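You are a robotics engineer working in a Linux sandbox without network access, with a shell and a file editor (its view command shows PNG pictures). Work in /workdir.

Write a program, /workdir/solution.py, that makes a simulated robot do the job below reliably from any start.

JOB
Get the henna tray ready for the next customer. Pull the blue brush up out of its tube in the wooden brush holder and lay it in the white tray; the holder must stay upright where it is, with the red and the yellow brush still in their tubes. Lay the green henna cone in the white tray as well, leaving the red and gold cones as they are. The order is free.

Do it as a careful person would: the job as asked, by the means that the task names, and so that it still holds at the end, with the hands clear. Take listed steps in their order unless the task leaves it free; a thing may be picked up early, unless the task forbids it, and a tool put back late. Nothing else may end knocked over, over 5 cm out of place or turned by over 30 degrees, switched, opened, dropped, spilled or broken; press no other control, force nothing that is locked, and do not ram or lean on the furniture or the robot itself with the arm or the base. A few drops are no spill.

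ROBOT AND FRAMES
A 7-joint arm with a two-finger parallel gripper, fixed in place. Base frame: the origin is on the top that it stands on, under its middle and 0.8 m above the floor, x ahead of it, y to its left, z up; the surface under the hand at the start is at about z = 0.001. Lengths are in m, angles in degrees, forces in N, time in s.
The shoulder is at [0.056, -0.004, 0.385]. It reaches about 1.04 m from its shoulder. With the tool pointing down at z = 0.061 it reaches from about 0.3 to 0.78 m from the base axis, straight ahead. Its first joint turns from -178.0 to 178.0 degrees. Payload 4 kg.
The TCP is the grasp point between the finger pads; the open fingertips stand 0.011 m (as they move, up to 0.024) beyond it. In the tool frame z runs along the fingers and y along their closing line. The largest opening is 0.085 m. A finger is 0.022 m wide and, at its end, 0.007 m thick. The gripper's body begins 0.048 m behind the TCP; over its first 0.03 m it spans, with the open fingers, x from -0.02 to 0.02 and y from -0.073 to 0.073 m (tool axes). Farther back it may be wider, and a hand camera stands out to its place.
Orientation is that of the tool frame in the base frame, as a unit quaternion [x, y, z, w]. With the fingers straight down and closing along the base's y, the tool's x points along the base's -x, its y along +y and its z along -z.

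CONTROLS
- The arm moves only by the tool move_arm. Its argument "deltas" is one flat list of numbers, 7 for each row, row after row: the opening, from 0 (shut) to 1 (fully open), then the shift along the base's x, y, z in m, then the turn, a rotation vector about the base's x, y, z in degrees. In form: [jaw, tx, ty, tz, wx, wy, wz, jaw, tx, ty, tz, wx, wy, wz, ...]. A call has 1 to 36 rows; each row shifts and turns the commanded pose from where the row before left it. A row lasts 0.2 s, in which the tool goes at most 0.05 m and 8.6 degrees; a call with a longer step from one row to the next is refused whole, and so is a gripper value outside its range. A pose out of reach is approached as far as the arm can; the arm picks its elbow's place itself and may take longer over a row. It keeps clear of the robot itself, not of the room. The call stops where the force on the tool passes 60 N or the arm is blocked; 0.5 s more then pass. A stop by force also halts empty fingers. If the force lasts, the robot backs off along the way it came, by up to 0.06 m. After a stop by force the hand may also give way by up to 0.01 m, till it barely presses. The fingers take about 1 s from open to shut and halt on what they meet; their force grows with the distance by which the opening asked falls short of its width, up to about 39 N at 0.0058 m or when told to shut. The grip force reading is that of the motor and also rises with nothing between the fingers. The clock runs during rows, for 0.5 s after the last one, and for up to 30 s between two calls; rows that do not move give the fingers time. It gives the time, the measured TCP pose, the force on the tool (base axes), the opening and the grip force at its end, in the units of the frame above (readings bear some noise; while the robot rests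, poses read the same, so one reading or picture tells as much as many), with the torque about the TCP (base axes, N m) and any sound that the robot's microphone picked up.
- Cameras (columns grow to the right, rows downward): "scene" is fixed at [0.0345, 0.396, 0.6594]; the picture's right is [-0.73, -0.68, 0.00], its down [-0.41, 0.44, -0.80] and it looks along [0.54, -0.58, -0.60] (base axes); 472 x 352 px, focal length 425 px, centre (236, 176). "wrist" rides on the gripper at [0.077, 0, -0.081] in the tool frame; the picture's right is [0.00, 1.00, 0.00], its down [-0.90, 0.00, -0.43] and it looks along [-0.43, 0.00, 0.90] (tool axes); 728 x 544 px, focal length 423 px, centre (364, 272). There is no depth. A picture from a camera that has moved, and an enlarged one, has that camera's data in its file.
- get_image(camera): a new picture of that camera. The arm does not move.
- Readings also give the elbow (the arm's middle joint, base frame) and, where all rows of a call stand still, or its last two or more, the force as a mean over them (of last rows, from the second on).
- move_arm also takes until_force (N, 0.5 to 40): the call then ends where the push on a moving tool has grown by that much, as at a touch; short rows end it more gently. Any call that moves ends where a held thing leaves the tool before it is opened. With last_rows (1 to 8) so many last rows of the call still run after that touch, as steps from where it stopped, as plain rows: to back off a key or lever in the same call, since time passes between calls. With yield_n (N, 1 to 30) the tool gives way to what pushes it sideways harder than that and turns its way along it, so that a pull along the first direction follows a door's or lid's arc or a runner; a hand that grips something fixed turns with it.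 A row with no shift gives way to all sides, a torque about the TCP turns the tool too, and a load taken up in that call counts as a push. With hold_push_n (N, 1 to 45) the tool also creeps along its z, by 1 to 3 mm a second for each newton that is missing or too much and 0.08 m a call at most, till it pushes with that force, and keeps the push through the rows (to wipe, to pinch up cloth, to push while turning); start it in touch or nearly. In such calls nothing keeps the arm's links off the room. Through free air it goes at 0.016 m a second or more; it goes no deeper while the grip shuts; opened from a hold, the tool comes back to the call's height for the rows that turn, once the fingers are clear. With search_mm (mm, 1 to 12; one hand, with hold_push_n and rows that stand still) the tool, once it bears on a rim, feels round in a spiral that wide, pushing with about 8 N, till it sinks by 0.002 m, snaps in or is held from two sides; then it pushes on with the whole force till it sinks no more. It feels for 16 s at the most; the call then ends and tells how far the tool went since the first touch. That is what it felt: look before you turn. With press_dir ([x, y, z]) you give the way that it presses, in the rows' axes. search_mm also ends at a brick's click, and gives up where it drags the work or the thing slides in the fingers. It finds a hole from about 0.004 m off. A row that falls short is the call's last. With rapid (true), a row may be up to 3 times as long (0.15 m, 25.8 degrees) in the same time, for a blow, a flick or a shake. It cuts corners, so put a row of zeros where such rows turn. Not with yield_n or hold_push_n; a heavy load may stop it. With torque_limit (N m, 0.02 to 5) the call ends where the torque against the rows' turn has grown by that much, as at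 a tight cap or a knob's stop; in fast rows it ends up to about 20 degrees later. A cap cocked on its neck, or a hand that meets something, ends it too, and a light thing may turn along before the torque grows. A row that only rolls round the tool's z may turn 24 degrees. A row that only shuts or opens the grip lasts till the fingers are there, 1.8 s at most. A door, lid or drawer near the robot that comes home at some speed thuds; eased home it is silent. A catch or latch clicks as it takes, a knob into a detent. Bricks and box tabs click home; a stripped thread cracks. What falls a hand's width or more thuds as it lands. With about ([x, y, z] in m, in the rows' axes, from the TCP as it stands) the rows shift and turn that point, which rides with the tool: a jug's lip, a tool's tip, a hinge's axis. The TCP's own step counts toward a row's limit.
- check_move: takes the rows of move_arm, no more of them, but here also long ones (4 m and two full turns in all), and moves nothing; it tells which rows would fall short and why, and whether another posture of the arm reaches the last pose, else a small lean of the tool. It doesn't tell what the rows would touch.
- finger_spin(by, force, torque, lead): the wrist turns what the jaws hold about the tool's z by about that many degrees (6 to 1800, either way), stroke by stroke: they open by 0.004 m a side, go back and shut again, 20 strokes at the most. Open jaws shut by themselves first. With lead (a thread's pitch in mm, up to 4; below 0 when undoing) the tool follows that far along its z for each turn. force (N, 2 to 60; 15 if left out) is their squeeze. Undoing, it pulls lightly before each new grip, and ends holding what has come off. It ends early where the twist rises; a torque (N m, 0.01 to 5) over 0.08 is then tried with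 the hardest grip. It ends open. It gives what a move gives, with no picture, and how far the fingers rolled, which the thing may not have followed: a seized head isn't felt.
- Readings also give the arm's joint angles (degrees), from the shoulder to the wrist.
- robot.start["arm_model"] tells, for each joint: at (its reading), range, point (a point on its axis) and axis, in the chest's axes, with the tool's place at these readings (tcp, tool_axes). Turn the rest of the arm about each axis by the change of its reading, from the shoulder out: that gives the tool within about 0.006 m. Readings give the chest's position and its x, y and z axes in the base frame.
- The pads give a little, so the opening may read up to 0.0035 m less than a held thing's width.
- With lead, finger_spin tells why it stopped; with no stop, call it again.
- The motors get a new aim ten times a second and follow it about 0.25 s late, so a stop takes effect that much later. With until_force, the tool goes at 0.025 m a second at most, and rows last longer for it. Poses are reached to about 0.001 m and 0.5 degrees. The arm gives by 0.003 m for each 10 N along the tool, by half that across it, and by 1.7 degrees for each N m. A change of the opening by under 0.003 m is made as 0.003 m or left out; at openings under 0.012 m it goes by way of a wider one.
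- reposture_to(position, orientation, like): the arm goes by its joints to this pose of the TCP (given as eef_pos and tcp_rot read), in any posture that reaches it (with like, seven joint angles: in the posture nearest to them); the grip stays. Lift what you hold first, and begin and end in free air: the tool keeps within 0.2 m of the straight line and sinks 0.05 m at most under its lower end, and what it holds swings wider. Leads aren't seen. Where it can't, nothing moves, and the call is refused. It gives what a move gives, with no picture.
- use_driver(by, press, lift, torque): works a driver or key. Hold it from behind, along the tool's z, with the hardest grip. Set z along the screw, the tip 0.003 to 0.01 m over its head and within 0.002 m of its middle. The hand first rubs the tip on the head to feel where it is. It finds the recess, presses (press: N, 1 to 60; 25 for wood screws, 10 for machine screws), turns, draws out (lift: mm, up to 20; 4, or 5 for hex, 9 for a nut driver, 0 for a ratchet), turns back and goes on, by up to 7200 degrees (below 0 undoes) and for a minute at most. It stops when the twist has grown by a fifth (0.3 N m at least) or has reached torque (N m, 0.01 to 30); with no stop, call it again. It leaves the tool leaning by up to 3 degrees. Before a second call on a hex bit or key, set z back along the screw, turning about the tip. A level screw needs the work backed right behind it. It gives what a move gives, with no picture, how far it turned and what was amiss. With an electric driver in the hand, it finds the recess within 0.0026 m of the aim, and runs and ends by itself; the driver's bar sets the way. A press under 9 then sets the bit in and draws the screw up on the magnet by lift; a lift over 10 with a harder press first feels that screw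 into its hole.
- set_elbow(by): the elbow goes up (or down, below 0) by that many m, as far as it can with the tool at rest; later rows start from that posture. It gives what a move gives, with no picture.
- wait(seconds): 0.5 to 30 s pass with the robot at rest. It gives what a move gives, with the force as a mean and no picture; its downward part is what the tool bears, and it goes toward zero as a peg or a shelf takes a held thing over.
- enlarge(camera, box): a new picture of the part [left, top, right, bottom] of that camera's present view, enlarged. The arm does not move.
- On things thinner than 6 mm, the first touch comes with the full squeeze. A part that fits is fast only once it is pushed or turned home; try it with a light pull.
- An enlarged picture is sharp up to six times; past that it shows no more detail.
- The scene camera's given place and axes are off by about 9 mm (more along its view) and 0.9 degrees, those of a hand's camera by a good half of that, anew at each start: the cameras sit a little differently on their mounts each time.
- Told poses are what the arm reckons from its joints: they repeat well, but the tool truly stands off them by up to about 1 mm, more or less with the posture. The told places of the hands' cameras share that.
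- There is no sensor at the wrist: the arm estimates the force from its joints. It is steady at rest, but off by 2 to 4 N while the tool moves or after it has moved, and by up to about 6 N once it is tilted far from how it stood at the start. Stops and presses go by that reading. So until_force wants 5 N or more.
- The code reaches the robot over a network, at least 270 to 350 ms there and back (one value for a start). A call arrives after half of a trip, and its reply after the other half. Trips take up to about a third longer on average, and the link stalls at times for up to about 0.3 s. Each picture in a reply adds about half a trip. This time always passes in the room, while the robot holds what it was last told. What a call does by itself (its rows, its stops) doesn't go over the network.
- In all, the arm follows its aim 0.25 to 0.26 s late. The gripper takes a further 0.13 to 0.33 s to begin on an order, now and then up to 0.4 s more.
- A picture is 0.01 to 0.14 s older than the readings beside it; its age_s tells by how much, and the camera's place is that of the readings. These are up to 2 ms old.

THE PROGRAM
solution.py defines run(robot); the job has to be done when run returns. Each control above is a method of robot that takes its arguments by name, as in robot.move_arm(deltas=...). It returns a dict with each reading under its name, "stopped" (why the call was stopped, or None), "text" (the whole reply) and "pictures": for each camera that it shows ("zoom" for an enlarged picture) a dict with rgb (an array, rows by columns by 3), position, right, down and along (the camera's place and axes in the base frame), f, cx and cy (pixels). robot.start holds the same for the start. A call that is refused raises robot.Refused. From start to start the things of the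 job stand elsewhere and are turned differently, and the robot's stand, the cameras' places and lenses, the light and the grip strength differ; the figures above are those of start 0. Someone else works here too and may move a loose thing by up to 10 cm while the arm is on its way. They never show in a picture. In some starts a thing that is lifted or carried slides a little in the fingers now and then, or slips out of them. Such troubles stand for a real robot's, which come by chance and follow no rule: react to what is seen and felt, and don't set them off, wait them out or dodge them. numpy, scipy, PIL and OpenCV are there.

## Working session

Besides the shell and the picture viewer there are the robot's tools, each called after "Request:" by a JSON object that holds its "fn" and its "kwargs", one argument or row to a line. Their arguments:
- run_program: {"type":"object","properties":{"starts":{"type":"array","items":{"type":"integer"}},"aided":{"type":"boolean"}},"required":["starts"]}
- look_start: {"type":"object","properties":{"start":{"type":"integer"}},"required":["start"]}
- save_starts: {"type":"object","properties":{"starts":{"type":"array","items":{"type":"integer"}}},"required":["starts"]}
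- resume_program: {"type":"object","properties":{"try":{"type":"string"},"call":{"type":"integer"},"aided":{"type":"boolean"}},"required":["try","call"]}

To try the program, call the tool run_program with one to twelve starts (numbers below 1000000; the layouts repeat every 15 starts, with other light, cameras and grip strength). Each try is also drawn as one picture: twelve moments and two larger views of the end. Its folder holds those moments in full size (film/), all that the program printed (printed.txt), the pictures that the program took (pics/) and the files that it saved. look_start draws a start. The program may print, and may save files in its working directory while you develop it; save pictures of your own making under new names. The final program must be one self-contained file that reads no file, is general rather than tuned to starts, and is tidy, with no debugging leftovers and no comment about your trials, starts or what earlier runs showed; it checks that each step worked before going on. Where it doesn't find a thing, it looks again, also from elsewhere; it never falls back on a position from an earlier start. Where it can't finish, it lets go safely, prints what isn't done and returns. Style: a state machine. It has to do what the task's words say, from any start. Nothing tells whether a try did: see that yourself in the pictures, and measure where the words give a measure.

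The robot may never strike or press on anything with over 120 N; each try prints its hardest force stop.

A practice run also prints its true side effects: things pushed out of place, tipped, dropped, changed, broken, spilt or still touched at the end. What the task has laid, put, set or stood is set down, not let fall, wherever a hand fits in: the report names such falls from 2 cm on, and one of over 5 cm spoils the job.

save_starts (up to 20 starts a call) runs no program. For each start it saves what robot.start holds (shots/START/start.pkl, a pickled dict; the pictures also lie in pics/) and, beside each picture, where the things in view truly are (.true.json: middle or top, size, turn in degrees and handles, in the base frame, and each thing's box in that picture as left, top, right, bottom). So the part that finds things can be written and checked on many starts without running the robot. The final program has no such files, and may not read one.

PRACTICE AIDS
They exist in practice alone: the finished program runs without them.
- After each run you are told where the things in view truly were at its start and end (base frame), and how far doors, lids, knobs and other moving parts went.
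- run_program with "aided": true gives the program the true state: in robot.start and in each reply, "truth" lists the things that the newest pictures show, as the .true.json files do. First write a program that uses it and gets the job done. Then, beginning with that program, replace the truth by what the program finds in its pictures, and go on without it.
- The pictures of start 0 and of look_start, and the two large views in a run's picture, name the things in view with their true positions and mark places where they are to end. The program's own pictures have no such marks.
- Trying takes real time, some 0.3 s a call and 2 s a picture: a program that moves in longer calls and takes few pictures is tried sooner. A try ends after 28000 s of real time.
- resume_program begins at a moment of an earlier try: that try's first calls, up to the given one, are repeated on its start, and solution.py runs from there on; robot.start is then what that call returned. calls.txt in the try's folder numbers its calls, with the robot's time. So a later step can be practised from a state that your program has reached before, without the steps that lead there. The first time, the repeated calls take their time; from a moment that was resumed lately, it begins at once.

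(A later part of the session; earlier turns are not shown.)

```bash
cd /workdir; tail -n +420 dev/p2_vision.py; cat dev/p3_plan.py
```

```text
    heading = np.degrees(np.arctan2(*(b - a)[1::-1]))
    return np.vstack([base, tubes]) @ turn(UP, heading).T + (a + b) / 2


def other_cone_points(pictures, tray):
    """Whatever shows red or gold in the tray."""
    u, v = combos(*[np.arange(-half, half, 0.004) for half in TRAY_INNER])
    floor = tray.to_base(np.stack([u, v, np.full_like(u, TRAY_FLOOR + 0.006)], 1))
    masks = [distance_to(p.masks["red"] | p.masks["yellow"]) < 4 for p in pictures]
    taken = floor[share(pictures, masks, floor) >= 0.5]
    return np.vstack([taken, taken + 0.014 * UP])


def card_points(pictures):
    """The space that all pictures show in the pink of the price card."""
    space = np.stack(combos(np.arange(0.1, 1.0, 0.01), np.arange(-0.7, 0.7, 0.01),
                            np.linspace(0.01, CARD_HEIGHT, 6)), 1)
    masks = [distance_to(cv2.medianBlur(p.masks["pink"].astype(np.uint8), 3) > 0) < 7 for p in pictures]
    return space[share(pictures, masks, space) > 0.7]


class Scene:
    """What a round of pictures shows: the tray, the rods and the things to keep clear of."""

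    def __init__(self, camera, pictures, tray_track, kinds, learn):
        found = {kind: find_rod(camera, pictures, kind, tray_track) for kind in kinds}
        self.tracks = {kind: track for kind, track in found.items() if track}
        fit(camera, [tray_track, *self.tracks.values()], learn)
        self.tray_track, self.tray = tray_track, tray_track.tray
        due, found = tray_track.sides_found(pictures)
        self.plain_sides = found > 0.8 * due
        standing = [track.rod for track in self.tracks.values() if track.rod.stands()]
        parts = [foot_points(), self.tray.walls(), other_cone_points(pictures, self.tray), card_points(pictures)]
        self.fixed = np.vstack(parts + ([holder_points(standing)] if standing else []))

    def cloud(self, but=None):
        """Points on everything in the way, except the given kind of rod."""
        skins = [track.rod.skin() for kind, track in self.tracks.items() if kind is not but]
        return thin_out(np.vstack([self.fixed] + skins), 0.005)

    def in_tray(self, kind):
        """Whether that rod is seen to lie in the tray, below the rim."""
        if kind not in self.tracks:
            return False
        ends = self.tracks[kind].rod.ends()
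        return self.tray.room(ends).min() > -0.004 and ends[:, 2].max() < TRAY_RIM

    def tray_stays(self, picture):
        """Whether a later picture shows the tray's sides where they were."""
        due, found = self.tray_track.sides_found([picture])
        return not np.any(self.plain_sides & (due >= 5) & (found < 0.25 * due))


# ---------------------------------------------------------------- planning

class Plan:
    """A tool pose to work at, the place to come from and the shift to leave by."""

    def __init__(self, pos, rot, entry, leave, posture, cost):
        self.pos, self.rot, self.entry, self.leave = pos, rot, entry, leave
        self.posture, self.cost = posture, cost    # the posture is the one at the entry


def shortfall(value, wanted):
    """Zero from the wanted value on, growing to one at zero."""
    return np.maximum(0.0, 1.0 - value / wanted) ** 2


def best_plan(arm, posture, pos, rot, entry, leave, cost, crowding):
    """The cheapest candidate that the arm reaches, with a liking for short ways from `posture`; or None.

    crowding(indices) gives an added cost for each, infinite where the hand does not fit.
    """
    stretch = np.max([arm.stretch(p, rot) for p in (pos, entry, pos + leave)], 0)
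    cost = np.where(stretch < 1, cost + stretch ** 2, np.inf)
    order = np.argsort(cost)[:min(np.isfinite(cost).sum(), 6000)]
    best = None
    for first in range(0, len(order), 150):
        picks = order[first:first + 150]
        bound = best.cost if best else np.inf
        if bound < cost[picks[0]] + first / 3000:
            break
        total = cost[picks] + crowding(picks)
        picks, total = picks[total < bound], total[total < bound]
        if len(picks) == 0:
            continue
        q, margin = arm.solve(pos[picks], rot[picks])
        q_entry, at_entry = arm.follow(entry[picks], rot[picks], q)
        _, at_leave = arm.follow(pos[picks] + leave[picks], rot[picks], q)
        margin = np.min([margin, at_entry, at_leave], 0)
        total = np.where(margin > 4, total + 2 * shortfall(margin, 25.0), np.inf)
        total += np.abs(q_entry - posture).max(1) / 300
        k = total.argmin()
        if total[k] < bound:
            i = picks[k]
            best = Plan(pos[i], rot[i], entry[i], leave[i], q_entry[k], total[k])
    return best


def grasp_frames(way, outward, slant, side):
    """Tool orientations that close across a rod, coming from `outward`, at `slant` to its way."""
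    cos, sin = np.cos(np.radians(slant))[:, None], np.sin(np.radians(slant))[:, None]
    z = cos * way - sin * outward
    x = side[:, None] * (sin * way + cos * outward)
    return np.stack([x, np.cross(z, x), z], 2)


def standing_grasps(rod):
    """Held aslant near its top, a brush can be laid flat with the hand above the tray's walls."""
    s, around, slant, side = combos((0.045, 0.035, 0.025), np.arange(0, 360, 7.5), np.arange(20, 61, 5), (1, -1))
    outward = apply(turn(rod.way, around), unit(np.cross(rod.way, (0.0, 1.0, 0.0))))
    rot = grasp_frames(rod.way, outward, slant, side)
    pos = rod.at(s) - PAD_DEPTH * rot[:, :, 2]
    cost = ((0.045 - s) / 0.015) ** 2 + ((60 - slant) / 28) ** 2 + (side < 0) * shortfall(slant - 20, 35)
    leave = (TUBE_TOP + 0.025 - rod.ends()[1, 2]) * unit(UP - rod.way)
    return pos, rot, pos - 0.07 * rot[:, :, 2], np.tile(leave, (len(pos), 1)), cost


def lying_grasps(rod, ground):
    """Grasps from above, best with the fingers upright and their tips well below the rod's axis."""
    kind, level = rod.kind, unit(rod.way * (1, 1, 0))
    hold, roll, pitch, side = combos(range(len(kind.holds)), (0, 6, -6, 12, -12, 20, -20),
                                     (0, 5, -5, 10, -10, 20, -20, 30, -30), (1, -1))
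    s = np.array(kind.holds)[hold.astype(int)]
    outward = apply(turn(level, roll), UP)
    rot = grasp_frames(level, outward, 90 + pitch, side)
    pos = rod.at(s) - PAD_DEPTH * rot[:, :, 2]
    pads = hand_boxes(2 * kind.radii[0])[:2]
    lack = np.maximum(0.0, ground + TIP_GAP - pos[:, 2] - lowest(rot, pads))
    pos = pos + outward * (lack / outward[:, 2])[:, None]
    # A tapering rod meets only the pads' edges on its thick side, any other one their lower edges.
    edges = np.array([(x, 0.0, pads[0, 1, 2]) for x in pads[0, :, 0]])
    tips = pos[:, None] + edges @ rot.transpose(0, 2, 1)
    along = (tips - rod.head) @ rod.way
    depth = ((rod.at(along) - tips) * outward[:, None]).sum(2)
    overlap = depth[np.arange(len(pos)), along.argmin(1)] if kind.radii[0] > kind.radii[1] else depth.max(1)
    cost = 0.25 * hold + (roll / 7) ** 2 + np.abs(pitch) / 3 + 3 * shortfall(overlap, 0.005)
    cost[overlap < 0.002] = np.inf
    return pos, rot, pos + 0.09 * outward, np.tile(0.06 * UP, (len(pos), 1)), cost


def plan_grasp(arm, posture, rod, opening, cloud, ground):
    """How to take a rod that stands in its tube, or lies on ground of the given height."""
    pos, rot, entry, leave, cost = standing_grasps(rod) if rod.stands() else lying_grasps(rod, ground)
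    boxes = hand_boxes(opening)
    cost[pos[:, 2] + lowest(rot, boxes[6:]) < ground + 0.012] = np.inf
    cloud = cloud[np.linalg.norm(cloud - rod.middle(), axis=1) < 0.4]
    own = rod.skin()

    def crowding(picks):
        back = (entry - pos)[picks]
        gap = np.min([hand_clearance(pos[picks] + shift, rot[picks], boxes, cloud)
                      for shift in (0.0, back / 3, back * 2 / 3, back, leave[picks] / 4)], 0)
        free = hand_clearance(pos[picks], rot[picks], boxes[6:], own) > 0.004
        return np.where((gap > 0.002) & free, 6 * shortfall(gap, 0.015), np.inf)

    return best_plan(arm, posture, pos, rot, entry, leave, cost, crowding)


def plan_laying(arm, posture, held, width, tray, cloud, spare):
    """How to lay the held rod (given in the tool frame) on a free part of the tray's floor.

    Its lower end lands first and it then tips flat between the pads as the hand goes on down.
    With `spare` it keeps to one side, so that room is left for the next thing.
    """
    kind = held.kind
    radii = np.array(kind.radii)
    s = pinch(held)
    above = unit(np.cross(held.way, (0.0, 1.0, 0.0)))
    above *= 1 if above @ (0.3, 0.0, -1.0) > 0 else -1
    in_hand = np.stack([held.way, np.cross(above, held.way), above], 1)
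    taper = np.degrees((radii[0] - radii[1]) / kind.length)
    yaw, roll, dip = combos(np.arange(0, 360, 15), np.arange(-24, 25, 8),
                            (-34, -28, -22, -16, -10, -5, 0, 5, 10, 16, 22, 28, 34, 40, 48, 56))
    heading = turn(UP, yaw + tray.pose[2])
    lying = heading @ turn((1, 0, 0), roll)
    rot = lying @ turn((0, 1, 0), dip + taper) @ in_hand.T
    grip = rot @ held.at(s)
    boxes = hand_boxes(width + RELEASE_GAP)
    height = TRAY_FLOOR - np.minimum(lowest(rot, boxes[:2]) - TIP_GAP, grip[:, 2] - kind.radius(s))
    fall = height + grip[:, 2] - kind.radius(s) - TRAY_FLOOR
    body = height + lowest(rot, boxes[6:]) - TRAY_RIM
    easy_dip = 12 if kind.length - s > 0.11 else 0
    turn_cost = (fall / 0.016) ** 2 + (roll / 18) ** 2 + ((dip - easy_dip) / 22) ** 2 + 3 * shortfall(body, 0.025)
    # Only a long lever tips it with next to no force.
    lever = np.where(dip > 0, kind.length - s, s)
    turn_cost += (np.abs(dip) > 10) * 12 * shortfall(lever, 0.08)
    turn_cost[(fall > 0.03) | (body < -0.01)] = np.inf

    u, v, k = combos(np.arange(-0.135, 0.136, 0.015), np.arange(-0.06, 0.061, 0.012),
                     np.flatnonzero(np.isfinite(turn_cost) & (turn_cost < turn_cost.min() + 5)))
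    k = k.astype(int)
    middle = tray.to_base(np.stack([u, v, 0 * u], 1))
    ends = middle[:, None] + np.array([[-0.5], [0.5]]) * kind.length * heading[k, None, :, 0]
    wall_gap = (tray.room(ends) - radii).min(1)
    middle, k, v, wall_gap = (a[wall_gap > 0.008] for a in (middle, k, v, wall_gap))
    way = heading[k, :, 0]
    gap = np.full(len(k), 0.05)
    inside = thin_out(cloud[tray.room(cloud) > 0.003] * (1, 1, 0), 0.004)
    if len(inside) and len(k):
        beads = middle[:, None] + np.linspace(-0.5, 0.5, 12)[:, None] * kind.length * way[:, None]
        gap = cKDTree(inside).query(beads, distance_upper_bound=0.06)[0].min(1) - radii[0]
    cost = turn_cost[k] + 5 * shortfall(wall_gap, 0.032) + 5 * shortfall(gap, 0.04)
    if spare:
        cost += 0.8 * np.abs(np.sin(np.radians(yaw[k]))) + 1.5 * shortfall(np.abs(v), 0.048)
    cost[gap < 0.006] = np.inf
    pos = middle + (s - kind.length / 2) * way - grip[k]
    pos[:, 2] = height[k]
    lowest_end = (rot[:, 2] @ held.at((0.0, kind.length)).T).min(1)
    entry = pos.copy()
    entry[:, 2] = np.maximum(height + 0.08, TRAY_RIM + 0.04 - lowest_end)[k]
    leave, rot = 0.07 * lying[k, :, 2], rot[k]
    cloud = cloud[np.linalg.norm(cloud - tray.centre, axis=1) < 0.5]

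    def crowding(picks):
        gap = np.min([hand_clearance(pos[picks] + shift, rot[picks], boxes, cloud)
                      for shift in (0.0, 0.02 * UP, leave[picks] / 5)], 0)
        return np.where(gap > 0.004, 4 * shortfall(gap, 0.02), np.inf)

    return best_plan(arm, posture, pos, rot, entry, leave, cost, crowding)


def lowering_path(held, plan):
    """TCP points down to a laying pose, such that the end that lands first need not slide."""
    rod = held.carried_to(plan.pos, plan.rot)
    s = pinch(held)
    end = rod.kind.length if rod.way[2] < 0 else 0.0
    lever = rod.at(end) - rod.at(s)
    rises = np.linspace(plan.entry[2] - plan.pos[2], 0.0, 12)
    drop = np.minimum(rod.at(s)[2] + rises - TRAY_FLOOR - rod.kind.radius(end), -lever[2])
    span = np.sqrt(np.maximum(lever @ lever - drop ** 2, 0.0))
    return plan.pos + rises[:, None] * UP + (span[-1] - span)[:, None] * unit(lever * (1, 1, 0))


def plan_route(arm, start, goal, opening, held, cloud):
    """Postures that lead by the joints to the goal with the hand and its load clear of things."""
    boxes = hand_boxes(opening)
    load = held.beads()[0] if held else np.zeros((1, 3))
    tree = cKDTree(cloud)

    def clearance(route):
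        legs = [np.linspace(a, b, int(np.abs(b - a).max() / 2) + 2) for a, b in zip(route, route[1:])]
        pos, rot, _, _ = arm.forward(np.vstack(legs))
        beads = pos[:, None] + np.einsum("nij,bj->nbi", rot, load)
        over_table = np.minimum(pos[:, 2] + lowest(rot, boxes), beads[..., 2].min(1)) - 0.015
        gap = np.min([hand_clearance(pos, rot, boxes, cloud), over_table, tree.query(beads)[0].min(1) - 0.008], 0)
        # Near either end it may be as tight as that end is.
        reach = np.linalg.norm(pos - pos[[0, -1], None], axis=2)
        wanted = np.minimum(0.04, (gap[[0, -1], None] - 0.004 + 0.25 * reach).min(0))
        return (gap - wanted).min()

    ends = np.array([start, goal])
    pos, rot, _, _ = arm.forward(ends)
    rises = np.array([0.06, 0.12, 0.2])
    raised = [[q] + list(arm.follow(p + rises[:, None] * UP, np.tile(r, (3, 1, 1)), np.tile(q, (3, 1)))[0])
              for q, p, r in zip(ends, pos, rot)]
    routes = []
    for i, j in sorted(itertools.product(range(4), repeat=2), key=lambda ij: sum(ij) + max(ij)):
        routes.append([start] + raised[0][i:i + 1] * (i > 0) + raised[1][j:j + 1] * (j > 0) + [goal])
    high = np.array([(start[0] + goal[0]) / 2, 15.0, 0.0, 85.0, 0.0, 65.0, (start[6] + goal[6]) / 2])
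    routes += [[start, raised[0][i], high, raised[1][i], goal] for i in (1, 2, 3)]
    slack = []
    for route in routes:
        slack.append(clearance(route))
        if slack[-1] >= 0:
            break
    return routes[np.argmax(slack)][1:] if max(slack) > -0.025 else None
```

```bash
cd /workdir; cat dev/p4_job.py dev/p5_dev.py
```

```text
# ---------------------------------------------------------------- moving

class Trouble(Exception):
    """A step did not work; the message tells what was seen or felt."""


class Hand:
    """Moves the arm, and keeps its last reading and what it holds."""

    def __init__(self, robot):
        self.robot, self.arm = robot, Arm(robot.start)
        self.jaw = 1.0
        self.load = None    # the held rod, in the tool frame
        self.note(robot.start)

    def note(self, reading):
        """Take in a reading, and tell whether its move ran to the end."""
        self.pos, self.rot = tool_pose(reading)
        self.width, self.posture = reading["gripper_width"], np.array(reading["joint angles"])
        stopped = reading.get("stopped") or ""
        if self.load and (self.width < 0.002 or "left the tool" in stopped):
            name, self.load = self.load.kind.name, None
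            raise Trouble(f"the {name} slipped out of the fingers")
        return not stopped

    def grip(self, opening):
        self.jaw = float(min(1.0, opening / FULL_OPENING))
        self.note(self.robot.move_arm(deltas=[self.jaw, 0, 0, 0, 0, 0, 0] * 2))

    def glide(self, poses, step=0.025, **options):
        """Go straight from pose to pose, and tell whether the way was free."""
        rows, pos, rot = [], self.pos, self.rot
        for next_pos, next_rot in poses:
            twist = Rotation.from_matrix(next_rot @ rot.T).as_rotvec(degrees=True)
            count = 1 + int(max(np.linalg.norm(next_pos - pos) / step, np.linalg.norm(twist) / 5))
            rows += [[self.jaw, *(next_pos - pos) / count, *twist / count]] * count
            pos, rot = next_pos, next_rot
        return all(self.note(self.robot.move_arm(deltas=np.ravel(rows[i:i + 36]).tolist(), **options))
                   for i in range(0, len(rows), 36))

    def shift(self, by, **options):
        return self.glide([(self.pos + by, self.rot)], **options)

    def swing(self, posture):
        """Go by the joints to a posture; where that is refused, by rows along the same way."""
        count = 2 + int(np.abs(posture - self.posture).max() / 12)
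        pos, rot, _, _ = self.arm.forward(np.linspace(self.posture, posture, count)[1:])
        try:
            reading = self.robot.reposture_to(position=pos[-1].tolist(), like=posture.tolist(),
                                              orientation=Rotation.from_matrix(rot[-1]).as_quat().tolist())
        except self.robot.Refused:
            return self.glide(zip(pos, rot))
        return self.note(reading)

    def travel(self, posture, cloud):
        """Go to a posture by a way that keeps clear of the cloud."""
        route = plan_route(self.arm, self.posture, posture, self.width, self.load, cloud)
        if route is None:
            raise Trouble("no free way was found")
        if not all(self.swing(stop) for stop in route):
            raise Trouble("the arm was stopped on its way")

    def travel_to_entry(self, plan, cloud):
        """Go to a plan's entry, the last part straight along the plan's own direction."""
        before = plan.entry + 0.06 * unit(plan.entry - plan.pos)
        posture, margin = self.arm.follow(before[None], plan.rot[None], plan.posture[None])
        self.travel(posture[0] if margin[0] > 2 else plan.posture, cloud)
        if not self.glide([(plan.entry, plan.rot)], step=0.015):
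            raise Trouble("the arm was stopped on its way")


# ---------------------------------------------------------------- the job

# Where the hand's camera looks from: its place, the spot on the table and the picture's heading.
VIEWS = [((0.61, -0.20, 0.57), (0.57, -0.17), 0), ((0.56, 0.04, 0.58), (0.47, 0.0), 35),
         ((0.48, 0.26, 0.56), (0.43, 0.14), 55)]
SPARE_VIEWS = [((0.40, 0.40, 0.52), (0.25, 0.35), 60), ((0.50, 0.0, 0.50), (0.25, 0.0), 0),
               ((0.66, 0.08, 0.50), (0.70, 0.05), 20), ((0.52, -0.35, 0.52), (0.50, -0.35), -20)]
MAX_TAKES = 6       # approaches to one thing
MAX_CARRIES = 5     # goes at laying it, for each time that it is taken
MAX_TROUBLES = 12


class Job:
    """The state machine. Each state is a method that returns the next state, or None at the end.

    survey -> choose -> approach -> grasp -> lift -> carry -> lower -> release -> survey -> ... -> report
    A Trouble in any state leads through back_off to a new survey, or in the end to give_up.
    """

    def __init__(self, robot):
        self.robot, self.hand, self.camera = robot, Hand(robot), Camera(robot.start)
        self.scene = self.kind = self.plan = self.opening = None
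        self.takes = {CONE: 0, BRUSH: 0}
        self.carries = self.troubles = 0
        self.unlaid = set()           # taken, and not set down by the hand since
        self.tray_doubted = False
        self.way_out = 0.05 * UP

    def run(self):
        state = self.survey
        while state:
            try:
                state = state()
            except Trouble as trouble:
                print(f"{state.__name__}: {trouble}")
                self.troubles += 1
                state = self.back_off if self.troubles < MAX_TROUBLES else self.give_up

    # What the states share

    def cloud(self, but=None):
        return self.scene.cloud(but) if self.scene else foot_points()

    def shoot(self):
        return self.robot.get_image(camera="wrist")["pictures"]["wrist"]

    def picture(self, shot):
        return Picture(self.camera, shot, self.hand.width, self.hand.load)

    def shoot_from(self, place, spot, heading):
        hand, camera = self.hand, self.camera
        along = unit(np.subtract((*spot, 0.0), place))
        right = unit(np.cross(along, turn(UP, heading)[:, 0]))
        rot = np.stack([right, np.cross(along, right), along], 1) @ camera.given_axes.T
        hand.travel(hand.arm.solve((place - rot @ camera.given_place)[None], rot[None])[0][0], self.cloud())
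        if not hand.load and hand.jaw < 1:
            hand.grip(FULL_OPENING)
        return self.shoot()

    def look_at_load(self):
        """Bring the held rod's place in the hand up to date; gives the picture."""
        shot = self.shoot()
        self.hand.load = find_held(self.picture(shot), self.hand.load) or self.hand.load
        return self.picture(shot)

    def load_ends(self):
        return self.hand.load.carried_to(self.hand.pos, self.hand.rot).ends()

    def done(self, kind):
        return self.scene.in_tray(kind) and kind not in self.unlaid

    # The states

    def survey(self):
        """Look at the table from above, and from further places while anything is missing."""
        hand, camera, first = self.hand, self.camera, self.scene is None
        if first:
            hand.shift(max(0.0, 0.36 - hand.pos[2]) * UP, step=0.04)
        shots = [self.shoot_from(*view) for view in VIEWS[::1 if hand.pos[1] < 0.03 else -1]]
        if first:
            camera.balance(shots)
            fit(camera, [FingerTrack(camera, shots)], learn=True)
        kinds = [k for k in (CONE, BRUSH, *OTHER_BRUSHES) if not (hand.load and hand.load.kind is k)]
        for spare in (None, *SPARE_VIEWS):
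            shots += [self.shoot_from(*spare)] if spare else []
            pictures = [self.picture(shot) for shot in shots]
            tray_track = find_tray(camera, pictures)
            if tray_track:
                self.scene = Scene(camera, pictures, tray_track, kinds, learn=self.scene is None)
                if len(self.scene.tracks) == len(kinds):
                    break
        if not tray_track:
            print("survey: the white tray was not found")
            return self.give_up
        return self.carry if hand.load else self.choose

    def choose(self):
        """Pick the next thing that is not yet laid in the tray and that the hand can get at."""
        for kind in (CONE, BRUSH):
            if kind not in self.scene.tracks or self.done(kind) or self.takes[kind] >= MAX_TAKES:
                continue
            rod = self.scene.tracks[kind].rod
            ground = max(ground_under(rod, self.scene.tray), (rod.ends()[:, 2] - kind.radii).min() - 0.004)
            options = []
            for play, extra_cost in ((0.022, 0.0), (0.012, 1.5)):
                opening = 2 * kind.radii[0] + play
                plan = plan_grasp(self.hand.arm, self.hand.posture, rod, opening, self.cloud(kind), ground)
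                options += [(plan.cost + extra_cost, opening, plan)] if plan else []
            if options:
                _, self.opening, self.plan = min(options)
                self.kind = kind
                self.takes[kind] += 1
                return self.approach
            print(f"choose: the hand cannot get at the {kind.name}")
        return self.report

    def approach(self):
        """Bring the open fingers round the thing in steps, looking after each that it is still there."""
        hand, plan, track = self.hand, self.plan, self.scene.tracks[self.kind]
        planned = track.rod
        s = pinch(planned.seen_from(plan.pos, plan.rot))
        hand.grip(self.opening)
        hand.travel_to_entry(plan, self.cloud())
        self.way_out = plan.entry - plan.pos
        for part in (0.45, 0.0, None):
            picture = self.picture(self.shoot())
            track.gather([picture], 0.008)
            fit(self.camera, [track])
            due, shown = picture.support(track.rod, 0.002)
            if shown < 0.7 * due or track.rod.apart(planned) > 0.015:
                raise Trouble(f"the {self.kind.name} is not where it was seen before")
            if part is not None:
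                aim = plan.pos + part * self.way_out + (track.rod.at(s) - planned.at(s)) * (1, 1, planned.stands())
                hand.glide([(aim, plan.rot)], step=0.005, until_force=8)
                if np.linalg.norm(hand.pos - aim) > 0.004:
                    raise Trouble(f"the hand stopped short of the {self.kind.name}")
        return self.grasp

    def grasp(self):
        hand, kind = self.hand, self.kind
        hand.grip(0.0)
        if not 0.004 < hand.width < 2 * kind.radii[0] + 0.004:
            width = hand.width
            hand.grip(self.opening)
            raise Trouble(f"the fingers shut to {1000 * width:.0f} mm, which does not fit the {kind.name}")
        hand.load = self.scene.tracks.pop(kind).rod.seen_from(hand.pos, hand.rot)
        self.unlaid.add(kind)
        self.carries, self.tray_doubted = 0, False
        return self.lift

    def lift(self):
        """Raise the thing, a brush along its tube, and see that it has come clear."""
        hand = self.hand
        clear = TUBE_TOP + 0.015 if hand.load.carried_to(hand.pos, hand.rot).stands() else TRAY_RIM + 0.01
        if not hand.shift(self.plan.leave, step=0.005, until_force=14):
            hand.load = None
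            hand.grip(self.opening)
            raise Trouble(f"the {self.kind.name} did not come free")
        self.way_out = 0.05 * UP
        self.look_at_load()
        lack = clear - self.load_ends()[:, 2].min()
        if lack > 0:
            hand.shift((lack + 0.01) * UP, step=0.01)
        return self.carry

    def carry(self):
        """Take the thing over a free part of the tray; plan anew if it has slid or the tray has moved."""
        hand, held = self.hand, self.hand.load
        self.carries += 1
        if self.carries > MAX_CARRIES:
            return self.give_up
        spare = self.kind is CONE and not self.done(BRUSH)
        self.plan = plan_laying(hand.arm, hand.posture, held, hand.width, self.scene.tray, self.cloud(), spare)
        if self.plan is None:
            raise Trouble(f"no way was found to lay the {self.kind.name} in the tray")
        hand.travel_to_entry(self.plan, self.cloud())
        picture = self.look_at_load()
        if not self.tray_doubted and not self.scene.tray_stays(picture):
            self.tray_doubted = True
            raise Trouble("the tray's sides are not where they were seen before")
        if hand.load.apart(held) > 0.015 and self.carries < MAX_CARRIES:
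            print(f"carry: the {self.kind.name} sits differently in the fingers")
            return self.carry
        return self.lower

    def lower(self):
        """Set the thing on the tray's floor, and see that it is down before letting go."""
        hand, plan = self.hand, self.plan
        hand.glide([(pos, plan.rot) for pos in lowering_path(hand.load, plan)[1:]], step=0.005, until_force=10)
        self.look_at_load()
        ends = self.load_ends()
        height = (ends[:, 2] - self.kind.radii).mean() - TRAY_FLOOR
        if height < 0.014 + 0.005 * self.carries and self.scene.tray.room(ends).min() > 0:
            return self.release
        print(f"lower: the {self.kind.name} is not down on the tray's floor")
        hand.glide([(plan.entry + 0.02 * UP, plan.rot)], step=0.015)
        self.look_at_load()
        return self.carry

    def release(self):
        hand = self.hand
        hand.load = None
        hand.grip(hand.width + RELEASE_GAP)
        self.unlaid.discard(self.kind)
        hand.shift(self.plan.leave, step=0.012)
        return self.survey

    def back_off(self):
        way_out, self.way_out = self.way_out, 0.05 * UP
        if self.hand.pos[2] < 0.3:
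            self.hand.shift(way_out, step=0.012)
        return self.survey

    def give_up(self):
        """Set down whatever is held, straight below, and take the hand away."""
        hand = self.hand
        if hand.load:
            hand.load = None
            room = hand.pos[2] + lowest(hand.rot[None], hand_boxes(hand.width))[0] - TRAY_FLOOR - TIP_GAP
            hand.shift(-room * UP, until_force=7)
            hand.grip(hand.width + RELEASE_GAP)
        hand.shift(max(0.0, 0.25 - hand.pos[2]) * UP)
        return self.report

    def report(self):
        """Tell what the last survey shows to be left undone."""
        scene = self.scene
        left = [f"the {kind.name} was not seen lying in the tray"
                for kind in (CONE, BRUSH) if not (scene and scene.in_tray(kind))]
        left += [f"the {kind.name} was not seen standing in its tube"
                 for kind in OTHER_BRUSHES if scene and kind not in scene.tracks]
        print("Not done: " + "; ".join(left) if left else "Done: the green cone and the blue brush lie in the tray.")


def run(robot):
    Job(robot).run()


# ---- development logging
import pickle as _pickle, time as _time, traceback as _tb
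np.set_printoptions(precision=4, suppress=True, linewidth=170)
def run(robot):
    out = open('dev.txt', 'w'); log = []; now = ['start']; last = [robot.start]
    def say(*a): print(*a, file=out, flush=True)
    class Spy:
        start, Refused = robot.start, robot.Refused
        def __getattr__(self, name):
            def call(**k):
                try: r = getattr(robot, name)(**k)
                except robot.Refused as e:
                    say('  REFUSED', name, e, k.get('like')); print('REFUSED', name); raise
                if name == 'get_image':
                    p, R = tool_pose(last[0])
                    log.append(dict(tag=now[0], cam='wrist', pic=r['pictures']['wrist'], pos=p, rot=R, w=last[0]['gripper_width'], truth=r.get('truth'))); say('  pic', len(log) - 1, sorted(r) if len(log) == 1 else '')
                else:
                    last[0] = r
                    say('  ', name[:4], 't', r['time'], r['eef_pos'], 'F', r['contact_force'], 'w', r['gripper_width'], r['gripper_force'], np.round(r['joint angles']).astype(int), r['stopped'], [x for x in r if 'reach' in x])
                return r
            return call
    job = Job(Spy())
    def wrap(name):
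        f = getattr(job, name)
        def g():
            now[0] = name; say('STATE', name); t = _time.process_time()
            try: return f()
            except Trouble as e: say('  TROUBLE', e); raise
            finally:
                if name == 'survey' and job.scene:
                    say('  tray', job.scene.tray.pose, 'mount', job.camera.error)
                    for k, tr in job.scene.tracks.items(): say('  ', k.name, tr.rod.ends().ravel())
                if name in ('choose', 'carry') and job.plan: say('  plan', job.plan.pos, 'cost %.2f' % job.plan.cost, 'z', job.plan.rot[:, 2], job.opening)
                if job.hand.load: h = job.hand.load; say('  load s %.3f ang %.1f' % (pinch(h), np.degrees(np.arctan2(h.way[0], h.way[2]))), job.load_ends().ravel())
                say('  cpu %.1f' % (_time.process_time() - t))
        g.__name__ = name; setattr(job, name, g)
    for n in 'survey choose approach grasp lift carry lower release back_off give_up report'.split(): wrap(n)
    try: job.run()
    finally: _pickle.dump(log, open('log.pkl', 'wb'))
```

```bash
cd /workdir; cat runs/009_start15/dev.txt; echo; cat runs/009_start19/dev.txt; cat dev/sheet.py dev/ov.py
```

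```text
STATE survey
   move t 1.4 [0.511, 0.0173, 0.3601] F [-0.1, 0.6, -0.1] w 0.0853 0.1 [-38  39 -70  87  37  81 145] None []
   repo t 8.5 [0.5682, -0.1948, 0.4656] F [0.6, 1.7, 0.0] w 0.0853 0.0 [-40  20 -18  76  -6  66  25] None []
  pic 0 ['pictures', 'stopped', 'taken', 'text', 'truth']
   repo t 11.0 [0.5158, 0.0139, 0.4798] F [0.4, -0.6, 0.2] w 0.0853 0.1 [-20  12 -18  82  -8  75  39] None []
  pic 1 
   repo t 14.0 [0.4503, 0.2112, 0.4631] F [1.6, 0.1, -0.1] w 0.0853 0.1 [ 10  10 -18  87   0  71  27] None []
  pic 2 
  tray [ 0.7853 -0.1692 78.3152] mount [-0.0002  0.0008  0.0074  0.0004 -0.0044  0.0025]
   green cone [ 0.6413  0.0482  0.013   0.5167 -0.0146  0.0016]
   blue brush [0.4915 0.1428 0.1801 0.4783 0.1217 0.0119]
   red brush [0.4441 0.1896 0.1796 0.4309 0.1725 0.011 ]
   yellow brush [0.5374 0.0959 0.1802 0.5232 0.0792 0.0116]
  cpu 6.2
STATE choose
  plan [0.6057 0.0302 0.0258] cost 0.42 z [-0. -0. -1.] 0.044399999999999995
  cpu 0.7
STATE approach
   move t 23.2 [0.4508, 0.2107, 0.4631] F [1.6, 0.0, -0.2] w 0.0445 0.0 [ 10  10 -18  87   0  71  27] None []
   repo t 26.6 [0.6057, 0.0309, 0.1764] F [1.2, 0.9, 0.9] w 0.0445 0.0 [ -4  46 -13  82  12  53  15] None []
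   move t 28.6 [0.6059, 0.0302, 0.1158] F [-0.1, 0.9, 0.9] w 0.0445 0.0 [ -4  52 -12  85  13  45  14] None []
  pic 3 
   move t 32.1 [0.6048, 0.0311, 0.0655] F [2.2, -0.7, 0.9] w 0.0445 0.1 [ -3  57 -10  85  14  39  13] None []
  pic 4 
   move t 35.5 [0.6046, 0.0311, 0.0254] F [-0.2, 0.4, 1.2] w 0.0445 0.0 [ -2  61 -10  84  14  36  13] None []
  pic 5 
  cpu 1.2
STATE grasp
   move t 38.8 [0.6047, 0.0312, 0.0261] F [-0.8, 0.3, 3.8] w 0.02 42.2 [ -2  61 -10  84  14  36  13] None []
  load s 0.039 ang -84.9 [ 0.6393  0.0488  0.0132  0.5151 -0.0147  0.001 ]
  cpu 0.0
STATE lift
   move t 42.2 [0.6047, 0.0303, 0.0853] F [0.1, 0.6, -0.9] w 0.02 41.6 [ -3  55 -11  85  14  42  14] None []
  pic 6 
  load s 0.039 ang -84.0 [ 0.639   0.0481  0.0769  0.5153 -0.0158  0.0625]
  cpu 0.6
STATE carry
   repo t 48.5 [0.7612, -0.1015, 0.1742] F [0.6, 0.4, -1.1] w 0.02 41.6 [-10  62  -7  48  10  63  81] None []
   move t 50.1 [0.7611, -0.1008, 0.1149] F [0.1, 1.2, -0.4] w 0.02 42.0 [-9 66 -6 50 11 57 80] None []
  pic 7 
  plan [ 0.7609 -0.1013  0.0345] cost 1.11 z [ 0.1287 -0.0624 -0.9897] 0.044399999999999995
  load s 0.038 ang -84.5 [ 0.7702 -0.0638  0.1036  0.7431 -0.2009  0.0959]
  cpu 1.4
STATE lower
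   move t 56.2 [0.7608, -0.102, 0.0352] F [-0.2, 0.6, 0.4] w 0.02 41.8 [-10  73  -6  50  11  50  79] None []
  pic 8 
  load s 0.039 ang -84.6 [ 0.77   -0.0643  0.025   0.7426 -0.2014  0.0164]
  cpu 0.5
STATE release
   move t 58.9 [0.7608, -0.1019, 0.0353] F [-0.3, 0.5, 0.7] w 0.0341 0.1 [-10  73  -6  50  11  50  79] None []
   move t 60.8 [0.7505, -0.0996, 0.1044] F [1.6, -0.8, 0.1] w 0.0341 0.2 [-10  65  -7  54  11  54  79] None []
  cpu 0.0
STATE survey
   repo t 64.7 [0.5681, -0.1944, 0.4652] F [1.6, -0.1, -0.3] w 0.0341 0.0 [-39  20 -16  77  -6  66  26] None []
   move t 66.7 [0.5683, -0.1943, 0.4651] F [1.6, -0.3, -0.3] w 0.0853 0.0 [-39  20 -16  77  -6  66  26] None []
  pic 9 
   repo t 69.0 [0.5149, 0.0132, 0.4804] F [1.3, -0.1, 0.7] w 0.0853 0.0 [-20  12 -17  82  -8  75  40] None []
  pic 10 
   repo t 72.0 [0.4511, 0.2104, 0.4631] F [0.7, 0.1, 0.7] w 0.0853 0.0 [ 11  10 -17  87   0  71  28] None []
  pic 11 
  tray [ 0.7842 -0.1691 78.3009] mount [-0.0002  0.0008  0.0074  0.0004 -0.0044  0.0025]
   green cone [ 0.7723 -0.0658  0.0174  0.7454 -0.2029  0.0076]
   blue brush [0.4908 0.1421 0.1807 0.4772 0.1238 0.0122]
   red brush [0.446  0.188  0.1789 0.4328 0.1625 0.0113]
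   yellow brush [0.5367 0.0964 0.18   0.5226 0.0791 0.0114]
  cpu 6.4
STATE choose
  plan [0.4851 0.142  0.1458] cost 1.73 z [ 0.1869 -0.4313 -0.8826] 0.034
  cpu 1.9
STATE approach
   move t 82.6 [0.4511, 0.2102, 0.4629] F [0.8, -0.2, 0.7] w 0.0343 0.0 [ 11  10 -17  87   0  71  28] None []
   repo t 85.6 [0.4607, 0.1983, 0.2605] F [1.3, -0.3, 0.7] w 0.0343 0.0 [41 34 -4 95 31 65 68] None []
   move t 87.6 [0.4719, 0.1718, 0.2076] F [-0.6, 0.8, -0.5] w 0.0343 0.1 [ 39  38  -2 101  35  56  65] None []
  pic 12 
   move t 90.7 [0.4803, 0.156, 0.1736] F [-0.7, 0.8, 0.9] w 0.0343 0.0 [ 38  41  -1 102  37  50  64] None []
  pic 13 
   move t 93.6 [0.4852, 0.1424, 0.1467] F [-0.1, 0.6, 1.4] w 0.0343 0.1 [ 37  44   0 104  39  46  62] None []
  pic 14 
  cpu 1.2
STATE grasp
   move t 96.5 [0.4852, 0.1427, 0.147] F [-0.1, 0.5, 1.5] w 0.0109 41.1 [ 37  44   0 104  39  46  62] None []
  load s 0.044 ang 26.5 [0.4916 0.142  0.1808 0.4751 0.1269 0.0122]
  cpu 0.0
STATE lift
   move t 100.9 [0.4887, 0.1484, 0.2348] F [1.3, -0.8, -2.1] w 0.0109 41.3 [ 35  35  -3 100  35  58  70] None []
  pic 15 
   move t 103.2 [0.489, 0.1477, 0.2528] F [0.2, 0.1, -1.5] w 0.0109 41.5 [35 34 -3 98 34 60 71] None []
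  load s 0.026 ang 26.5 [0.4942 0.1439 0.2688 0.4781 0.1294 0.1001]
  cpu 0.7
STATE carry
   repo t 105.7 [0.4894, 0.1471, 0.3726] F [0.2, 0.1, -1.2] w 0.0109 41.5 [33 25 -6 88 30 77 82] None []
   repo t 109.8 [0.7988, -0.1897, 0.2068] F [1.8, 1.2, 1.2] w 0.0109 42.0 [-30  73 -10  27 -27  75 100] None []
   move t 111.6 [0.7978, -0.1901, 0.1473] F [1.1, -0.2, 1.1] w 0.0109 41.8 [-31  77 -11  29 -27  70 103] None []
  pic 16 
  plan [ 0.7984 -0.1898  0.0362] cost 2.96 z [ 0.3595  0.4685 -0.807 ] 0.034
  load s 0.026 ang 23.6 [ 0.7897 -0.2046  0.1503  0.8665 -0.0797  0.0643]
  cpu 1.2
STATE lower
   move t 120.3 [0.7987, -0.1894, 0.035] F [1.3, 0.0, 3.0] w 0.0109 41.8 [-30  88 -12  25 -27  65 107] None []
  pic 17 
  load s 0.031 ang 36.5 [ 0.7878 -0.2104  0.0344  0.8676 -0.0695 -0.0173]
  cpu 0.6
STATE release
   move t 123.0 [0.799, -0.1891, 0.0355] F [0.9, 0.6, 1.9] w 0.0247 0.0 [-30  88 -12  24 -27  65 107] None []
   move t 125.0 [0.7898, -0.1855, 0.105] F [1.2, -0.6, 0.2] w 0.0247 0.1 [-31  78 -12  34 -26  64 106] None []
  cpu 0.0
STATE survey
   repo t 130.1 [0.5684, -0.1944, 0.4653] F [2.2, 0.1, -0.4] w 0.0247 0.0 [-39  20 -16  77  -7  66  26] None []
   move t 132.3 [0.5685, -0.1944, 0.4652] F [2.2, 0.2, -0.3] w 0.0853 0.0 [-39  20 -16  77  -7  66  26] None []
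  pic 18 
   repo t 134.6 [0.5156, 0.0136, 0.48] F [1.1, -1.2, -0.1] w 0.0853 0.0 [-20  12 -17  83  -8  75  40] None []
  pic 19 
   repo t 137.7 [0.4506, 0.2104, 0.4632] F [0.6, -1.3, -0.4] w 0.0853 0.0 [ 12  10 -16  87  -1  71  28] None []
  pic 20 
  tray [ 0.7843 -0.1685 78.2891] mount [-0.0002  0.0008  0.0074  0.0004 -0.0044  0.0025]
   green cone [ 0.7723 -0.0655  0.017   0.7455 -0.2025  0.0072]
   blue brush [ 0.7901 -0.2265  0.0128  0.8691 -0.076   0.012 ]
   red brush [0.4459 0.1879 0.1786 0.4318 0.1602 0.0114]
   yellow brush [0.5366 0.0965 0.1803 0.5225 0.0799 0.0117]
  cpu 4.4
STATE choose
  plan [ 0.7984 -0.1898  0.0362] cost 2.96 z [ 0.3595  0.4685 -0.807 ] 0.034
  cpu 0.0
STATE report
  cpu 0.0

STATE survey
   move t 0.9 [0.4973, -0.2188, 0.3601] F [0.5, 2.3, -0.2] w 0.0852 0.0 [  -6   28   34   81  -16   75 -140] None []
   repo t 10.3 [0.5684, -0.1944, 0.4664] F [-0.1, 2.0, -0.8] w 0.0852 0.0 [-39  19 -16  77  -7  66  26] None []
  pic 0 ['pictures', 'stopped', 'taken', 'text', 'truth']
   repo t 13.0 [0.5162, 0.0137, 0.48] F [1.0, 1.8, 0.1] w 0.0852 0.2 [-20  12 -17  82  -8  75  40] None []
  pic 1 
   repo t 16.0 [0.451, 0.2108, 0.4637] F [0.3, 1.5, 0.3] w 0.0852 0.0 [ 12  10 -17  87  -1  71  28] None []
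  pic 2 
  tray [ 0.6655 -0.1735 40.9467] mount [-0.0012 -0.0024 -0.0009 -0.0038  0.0038 -0.0036]
   green cone [0.6251 0.07   0.0125 0.5505 0.188  0.0017]
   blue brush [0.4879 0.1443 0.1804 0.4736 0.1267 0.0119]
   red brush [0.4428 0.19   0.1778 0.4291 0.1656 0.0101]
   yellow brush [0.5332 0.0984 0.1787 0.5193 0.0811 0.0102]
  cpu 7.0
STATE choose
  plan [0.6054 0.1048 0.0276] cost 3.32 z [-0.0883 -0.0559 -0.9945] 0.044399999999999995
  cpu 0.8
STATE approach
   move t 26.2 [0.4515, 0.2113, 0.4634] F [1.7, 1.6, 0.3] w 0.0445 0.1 [ 12  10 -17  87  -1  71  27] None []
   repo t 31.0 [0.6189, 0.1128, 0.1769] F [0.2, 3.2, 1.8] w 0.0445 0.0 [  5  53 -14  69  14  66 101] None []
   move t 32.9 [0.6129, 0.1104, 0.1162] F [0.4, 1.7, -0.7] w 0.0445 0.0 [  6  57 -14  72  16  59  99] None []
  pic 3 
   move t 36.5 [0.6098, 0.1072, 0.0688] F [0.5, 2.1, -0.1] w 0.0445 0.0 [  6  61 -13  74  17  52  99] None []
  pic 4 
   move t 39.9 [0.6067, 0.1047, 0.0274] F [-1.0, 1.8, -0.7] w 0.0445 0.0 [  6  65 -12  74  18  49  98] None []
  pic 5 
  cpu 0.8
STATE grasp
   move t 42.5 [0.6069, 0.1048, 0.0279] F [-0.9, 1.2, -0.8] w 0.0196 20.4 [  6  65 -12  74  18  49  98] None []
  load s 0.039 ang 85.6 [0.626  0.07   0.0126 0.5516 0.1881 0.0015]
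  cpu 0.0
STATE lift
   move t 46.0 [0.6066, 0.1045, 0.0878] F [1.0, 1.4, -0.6] w 0.0196 21.2 [  5  59 -14  75  17  54  99] None []
  pic 6 
  load s 0.047 ang 97.2 [0.6295 0.0642 0.069  0.5572 0.1828 0.0862]
  cpu 0.5
STATE carry
   repo t 50.9 [0.6495, -0.235, 0.1714] F [1.8, 1.8, -0.1] w 0.0196 20.8 [-20  59  -2  54   8  71  58] None []
   move t 52.6 [0.6505, -0.2349, 0.1129] F [0.9, 2.6, 0.3] w 0.0196 20.6 [-20  63  -2  56   8  64  56] None []
  pic 7 
  plan [ 0.6499 -0.2348  0.032 ] cost 0.44 z [-0.0809 -0.0707 -0.9942] 0.044399999999999995
  load s 0.053 ang 102.6 [ 0.6098 -0.2702  0.0949  0.7149 -0.1791  0.111 ]
  cpu 1.2
STATE lower
   move t 58.9 [0.6495, -0.2341, 0.0328] F [0.0, 2.4, 1.6] w 0.0196 20.5 [-20  71  -2  55   8  58  55] None []
  pic 8 
  load s 0.051 ang 105.9 [ 0.6106 -0.2679  0.0133  0.7145 -0.1769  0.0359]
  cpu 0.5
STATE release
   move t 61.6 [0.6494, -0.2341, 0.0328] F [0.1, 2.2, 1.0] w 0.0341 0.0 [-20  71  -1  55   8  58  55] None []
   move t 63.6 [0.6496, -0.2338, 0.1034] F [0.6, 2.3, -1.7] w 0.0341 0.0 [-20  64  -2  56   8  64  56] None []
  cpu 0.0
STATE survey
   repo t 66.7 [0.5686, -0.1945, 0.4668] F [0.9, 0.5, 0.1] w 0.0341 0.2 [-39  20 -16  76  -6  67  25] None []
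   move t 68.8 [0.5688, -0.1947, 0.4663] F [0.2, 0.2, -0.3] w 0.0852 0.1 [-39  20 -16  76  -6  67  26] None []
  pic 9 
   repo t 72.0 [0.5167, 0.0134, 0.4803] F [1.0, 2.4, -0.8] w 0.0852 0.0 [-20  12 -18  82  -8  75  39] None []
  pic 10 
   repo t 75.1 [0.4518, 0.2109, 0.4639] F [-0.9, 1.1, -0.9] w 0.0852 0.1 [ 13  10 -16  87  -1  71  28] None []
  pic 11 
  tray [ 0.6657 -0.1736 41.0017] mount [-0.0012 -0.0024 -0.0009 -0.0038  0.0038 -0.0036]
   green cone [ 0.6155 -0.2624  0.0168  0.72   -0.1697  0.0077]
   blue brush [0.4876 0.144  0.1807 0.4741 0.1239 0.0125]
   red brush [0.4423 0.1897 0.1784 0.4294 0.1631 0.011 ]
   yellow brush [0.533  0.0979 0.1791 0.5188 0.0809 0.0106]
  cpu 5.6
STATE choose
  plan [0.4819 0.1435 0.1459] cost 1.71 z [ 0.1879 -0.4402 -0.878 ] 0.034
  cpu 2.0
STATE approach
   move t 86.0 [0.452, 0.211, 0.4639] F [-0.3, 1.3, -0.6] w 0.0335 0.0 [ 13  10 -16  87  -1  71  28] None []
   repo t 89.0 [0.4575, 0.2005, 0.26] F [1.7, 2.4, 1.5] w 0.0335 0.0 [42 34 -4 95 31 66 67] None []
   move t 90.7 [0.468, 0.174, 0.207] F [0.5, 3.4, 0.6] w 0.0335 0.0 [ 40  38  -2 100  35  57  64] None []
  pic 12 
   move t 93.9 [0.4784, 0.1597, 0.1724] F [-0.7, 3.2, -2.3] w 0.0335 0.1 [ 39  42  -1 102  37  51  63] None []
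  pic 13 
   move t 97.1 [0.4835, 0.1442, 0.1457] F [-0.9, 1.6, -0.7] w 0.0335 0.1 [ 38  45   0 104  39  47  61] None []
  pic 14 
  cpu 1.3
STATE grasp
   move t 100.1 [0.4835, 0.1446, 0.1461] F [0.2, 1.1, -0.9] w 0.0108 20.7 [ 38  44   0 104  39  46  61] None []
  load s 0.044 ang 26.5 [0.4894 0.1434 0.1806 0.4752 0.1295 0.0117]
  cpu 0.0
STATE lift
   move t 104.7 [0.4868, 0.1506, 0.2339] F [1.6, 1.5, 0.8] w 0.0108 21.2 [36 36 -3 99 35 59 69] None []
  pic 15 
   move t 107.1 [0.4862, 0.1503, 0.2511] F [0.4, 3.0, -1.8] w 0.0108 20.6 [35 34 -4 98 34 61 70] None []
  load s 0.026 ang 20.1 [0.4899 0.1504 0.2664 0.4841 0.1179 0.0997]
  cpu 0.6
STATE carry
   repo t 109.8 [0.486, 0.1505, 0.372] F [-0.1, 1.4, -1.9] w 0.0108 20.7 [34 25 -6 88 30 78 81] None []
   repo t 112.8 [0.5552, -0.0548, 0.438] F [1.1, 1.3, -1.4] w 0.0108 21.0 [-6 15  1 85  0 65 83] None []
   repo t 115.6 [0.5782, -0.218, 0.3523] F [0.1, 1.7, -0.3] w 0.0108 21.1 [-45  32 -11  81 -26  62  88] None []
   repo t 117.5 [0.5784, -0.2168, 0.2325] F [-0.3, 2.7, 0.5] w 0.0108 20.9 [-49  42 -17  90 -26  45  95] None []
   move t 119.2 [0.5778, -0.2178, 0.1725] F [-0.3, 0.8, -0.7] w 0.0108 20.8 [-50  48 -18  93 -27  37 100] None []
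  pic 16 
  plan [ 0.578  -0.2171  0.0341] cost 2.73 z [ 0.3827  0.3206 -0.8665] 0.034
  load s 0.029 ang 16.7 [ 0.5665 -0.2281  0.1828  0.6605 -0.1481  0.0659]
  cpu 1.4
STATE lower
   move t 128.3 [0.5791, -0.2153, 0.0508] F [1.3, 1.5, 0.0] w 0.0108 20.5 [-51  62 -22  92 -26  25 106] None []
   move t 130.0 [0.5777, -0.2173, 0.0339] F [1.1, 4.1, 1.6] w 0.0108 20.8 [-52  65 -22  91 -26  24 106] None []
  pic 17 
  load s 0.036 ang 41.1 [ 0.5564 -0.2362  0.035   0.6784 -0.1316 -0.0204]
  cpu 0.6
STATE release
   move t 132.8 [0.578, -0.2174, 0.0344] F [0.6, 4.1, 1.2] w 0.0252 0.1 [-52  65 -22  91 -26  24 106] None []
   move t 134.8 [0.5772, -0.217, 0.1048] F [1.4, 1.1, -0.1] w 0.0252 0.0 [-50  56 -20  93 -26  30 103] None []
  cpu 0.0
STATE survey
   repo t 139.8 [0.5688, -0.1948, 0.466] F [-0.4, 1.9, 1.1] w 0.0252 0.1 [-39  20 -16  76  -7  66  26] None []
   move t 142.1 [0.5688, -0.1947, 0.4659] F [-0.4, 1.9, 1.1] w 0.0852 0.2 [-39  20 -16  76  -7  66  26] None []
  pic 18 
   repo t 144.8 [0.5158, 0.0136, 0.4808] F [-1.0, 2.2, -2.0] w 0.0852 0.2 [-20  12 -18  82  -8  75  39] None []
  pic 19 
   repo t 148.0 [0.4512, 0.2113, 0.4637] F [0.2, 1.8, 1.2] w 0.0852 0.1 [ 11  10 -17  87   0  71  27] None []
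  pic 20 
  tray [ 0.6659 -0.1729 40.9748] mount [-0.0012 -0.0024 -0.0009 -0.0038  0.0038 -0.0036]
   green cone [ 0.6157 -0.2618  0.0167  0.7201 -0.169   0.0075]
   blue brush [ 0.5438 -0.2436  0.0122  0.6735 -0.1337  0.0127]
   red brush [0.4426 0.19   0.1783 0.429  0.1654 0.0106]
   yellow brush [0.5332 0.0989 0.1786 0.5189 0.0811 0.0101]
  cpu 4.9
STATE choose
  plan [ 0.578  -0.2171  0.0341] cost 2.73 z [ 0.3827  0.3206 -0.8665] 0.034
  cpu 0.0
STATE report
  cpu 0.0
import pickle,sys,numpy as np,cv2
log=pickle.load(open(sys.argv[1]+'/log.pkl','rb'))
pat=sys.argv[2:] 
ims=[]
for e in log:
    if pat and not any(p in e['tag'] for p in pat): continue
    im=cv2.resize(e['pic']['rgb'][:,:,::-1],(400,300),interpolation=cv2.INTER_AREA)
    cv2.putText(im,e['tag'],(4,16),0,0.55,(0,255,255),2); ims.append(im)
while len(ims)%4: ims.append(0*ims[0])
cv2.imwrite('dev/sheet.png',np.vstack([np.hstack(ims[i:i+4]) for i in range(0,len(ims),4)]))
exec(open('dev/tv.py').read().split("if __name__")[0])
def draw(p,rgb,sc,Z=1):
    im=cv2.resize(rgb[:,:,::-1],None,fx=Z,fy=Z,interpolation=cv2.INTER_CUBIC).copy()
    def P(px): return np.round(((px+0.5)*Z-0.5)*16).astype(np.int32)
    im[cv2.resize((~p.clear).astype(np.uint8),None,fx=Z,fy=Z)>0]//=2
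    for k,t in sc.tracks.items(): cv2.polylines(im,[P(p.silhouette(t.rod).clip(-1e4,1e4))],True,(255,255,255),1,cv2.LINE_AA,4)
    if p in sc.tray_track.edges:
        pts,px,_=sc.tray_track.edges[p]
        for q in P(px): cv2.circle(im,tuple(q.tolist()),24,(0,0,255),-1,cv2.LINE_AA,4)
        for q in P(p.project(sc.tray.to_base(pts))[0]): cv2.circle(im,tuple(q.tolist()),16,(0,255,0),-1,cv2.LINE_AA,4)
    return im
if __name__=='__main__':
    log=pickle.load(open(sys.argv[1]+'/log.pkl','rb')); S=[e for e in log if e['tag']=='survey']
    cam=cam_of(log); cam.balance([e['pic'] for e in S]); P=[Picture(cam,e['pic'],0.085) for e in S]
    sc=Scene(cam,P,find_tray(cam,P),(CONE,BRUSH,*OTHER_BRUSHES),True)
    for p,e in zip(P,S):
        print((p.pos-e['pos'])*1000,e['pic']['age_s'],e['pic']['f'])
        pts,px,ac=sc.tray_track.edges[p]; print(((px-p.project(sc.tray.to_base(pts))[0])*ac).sum(1))
    ims=[draw(p,e['pic']['rgb'],sc,1.3) for p,e in zip(P,S)]
    cv2.imwrite('dev/sheet.png',np.vstack([np.hstack(ims[:2]),np.hstack([ims[2],0*ims[2]])]))
```

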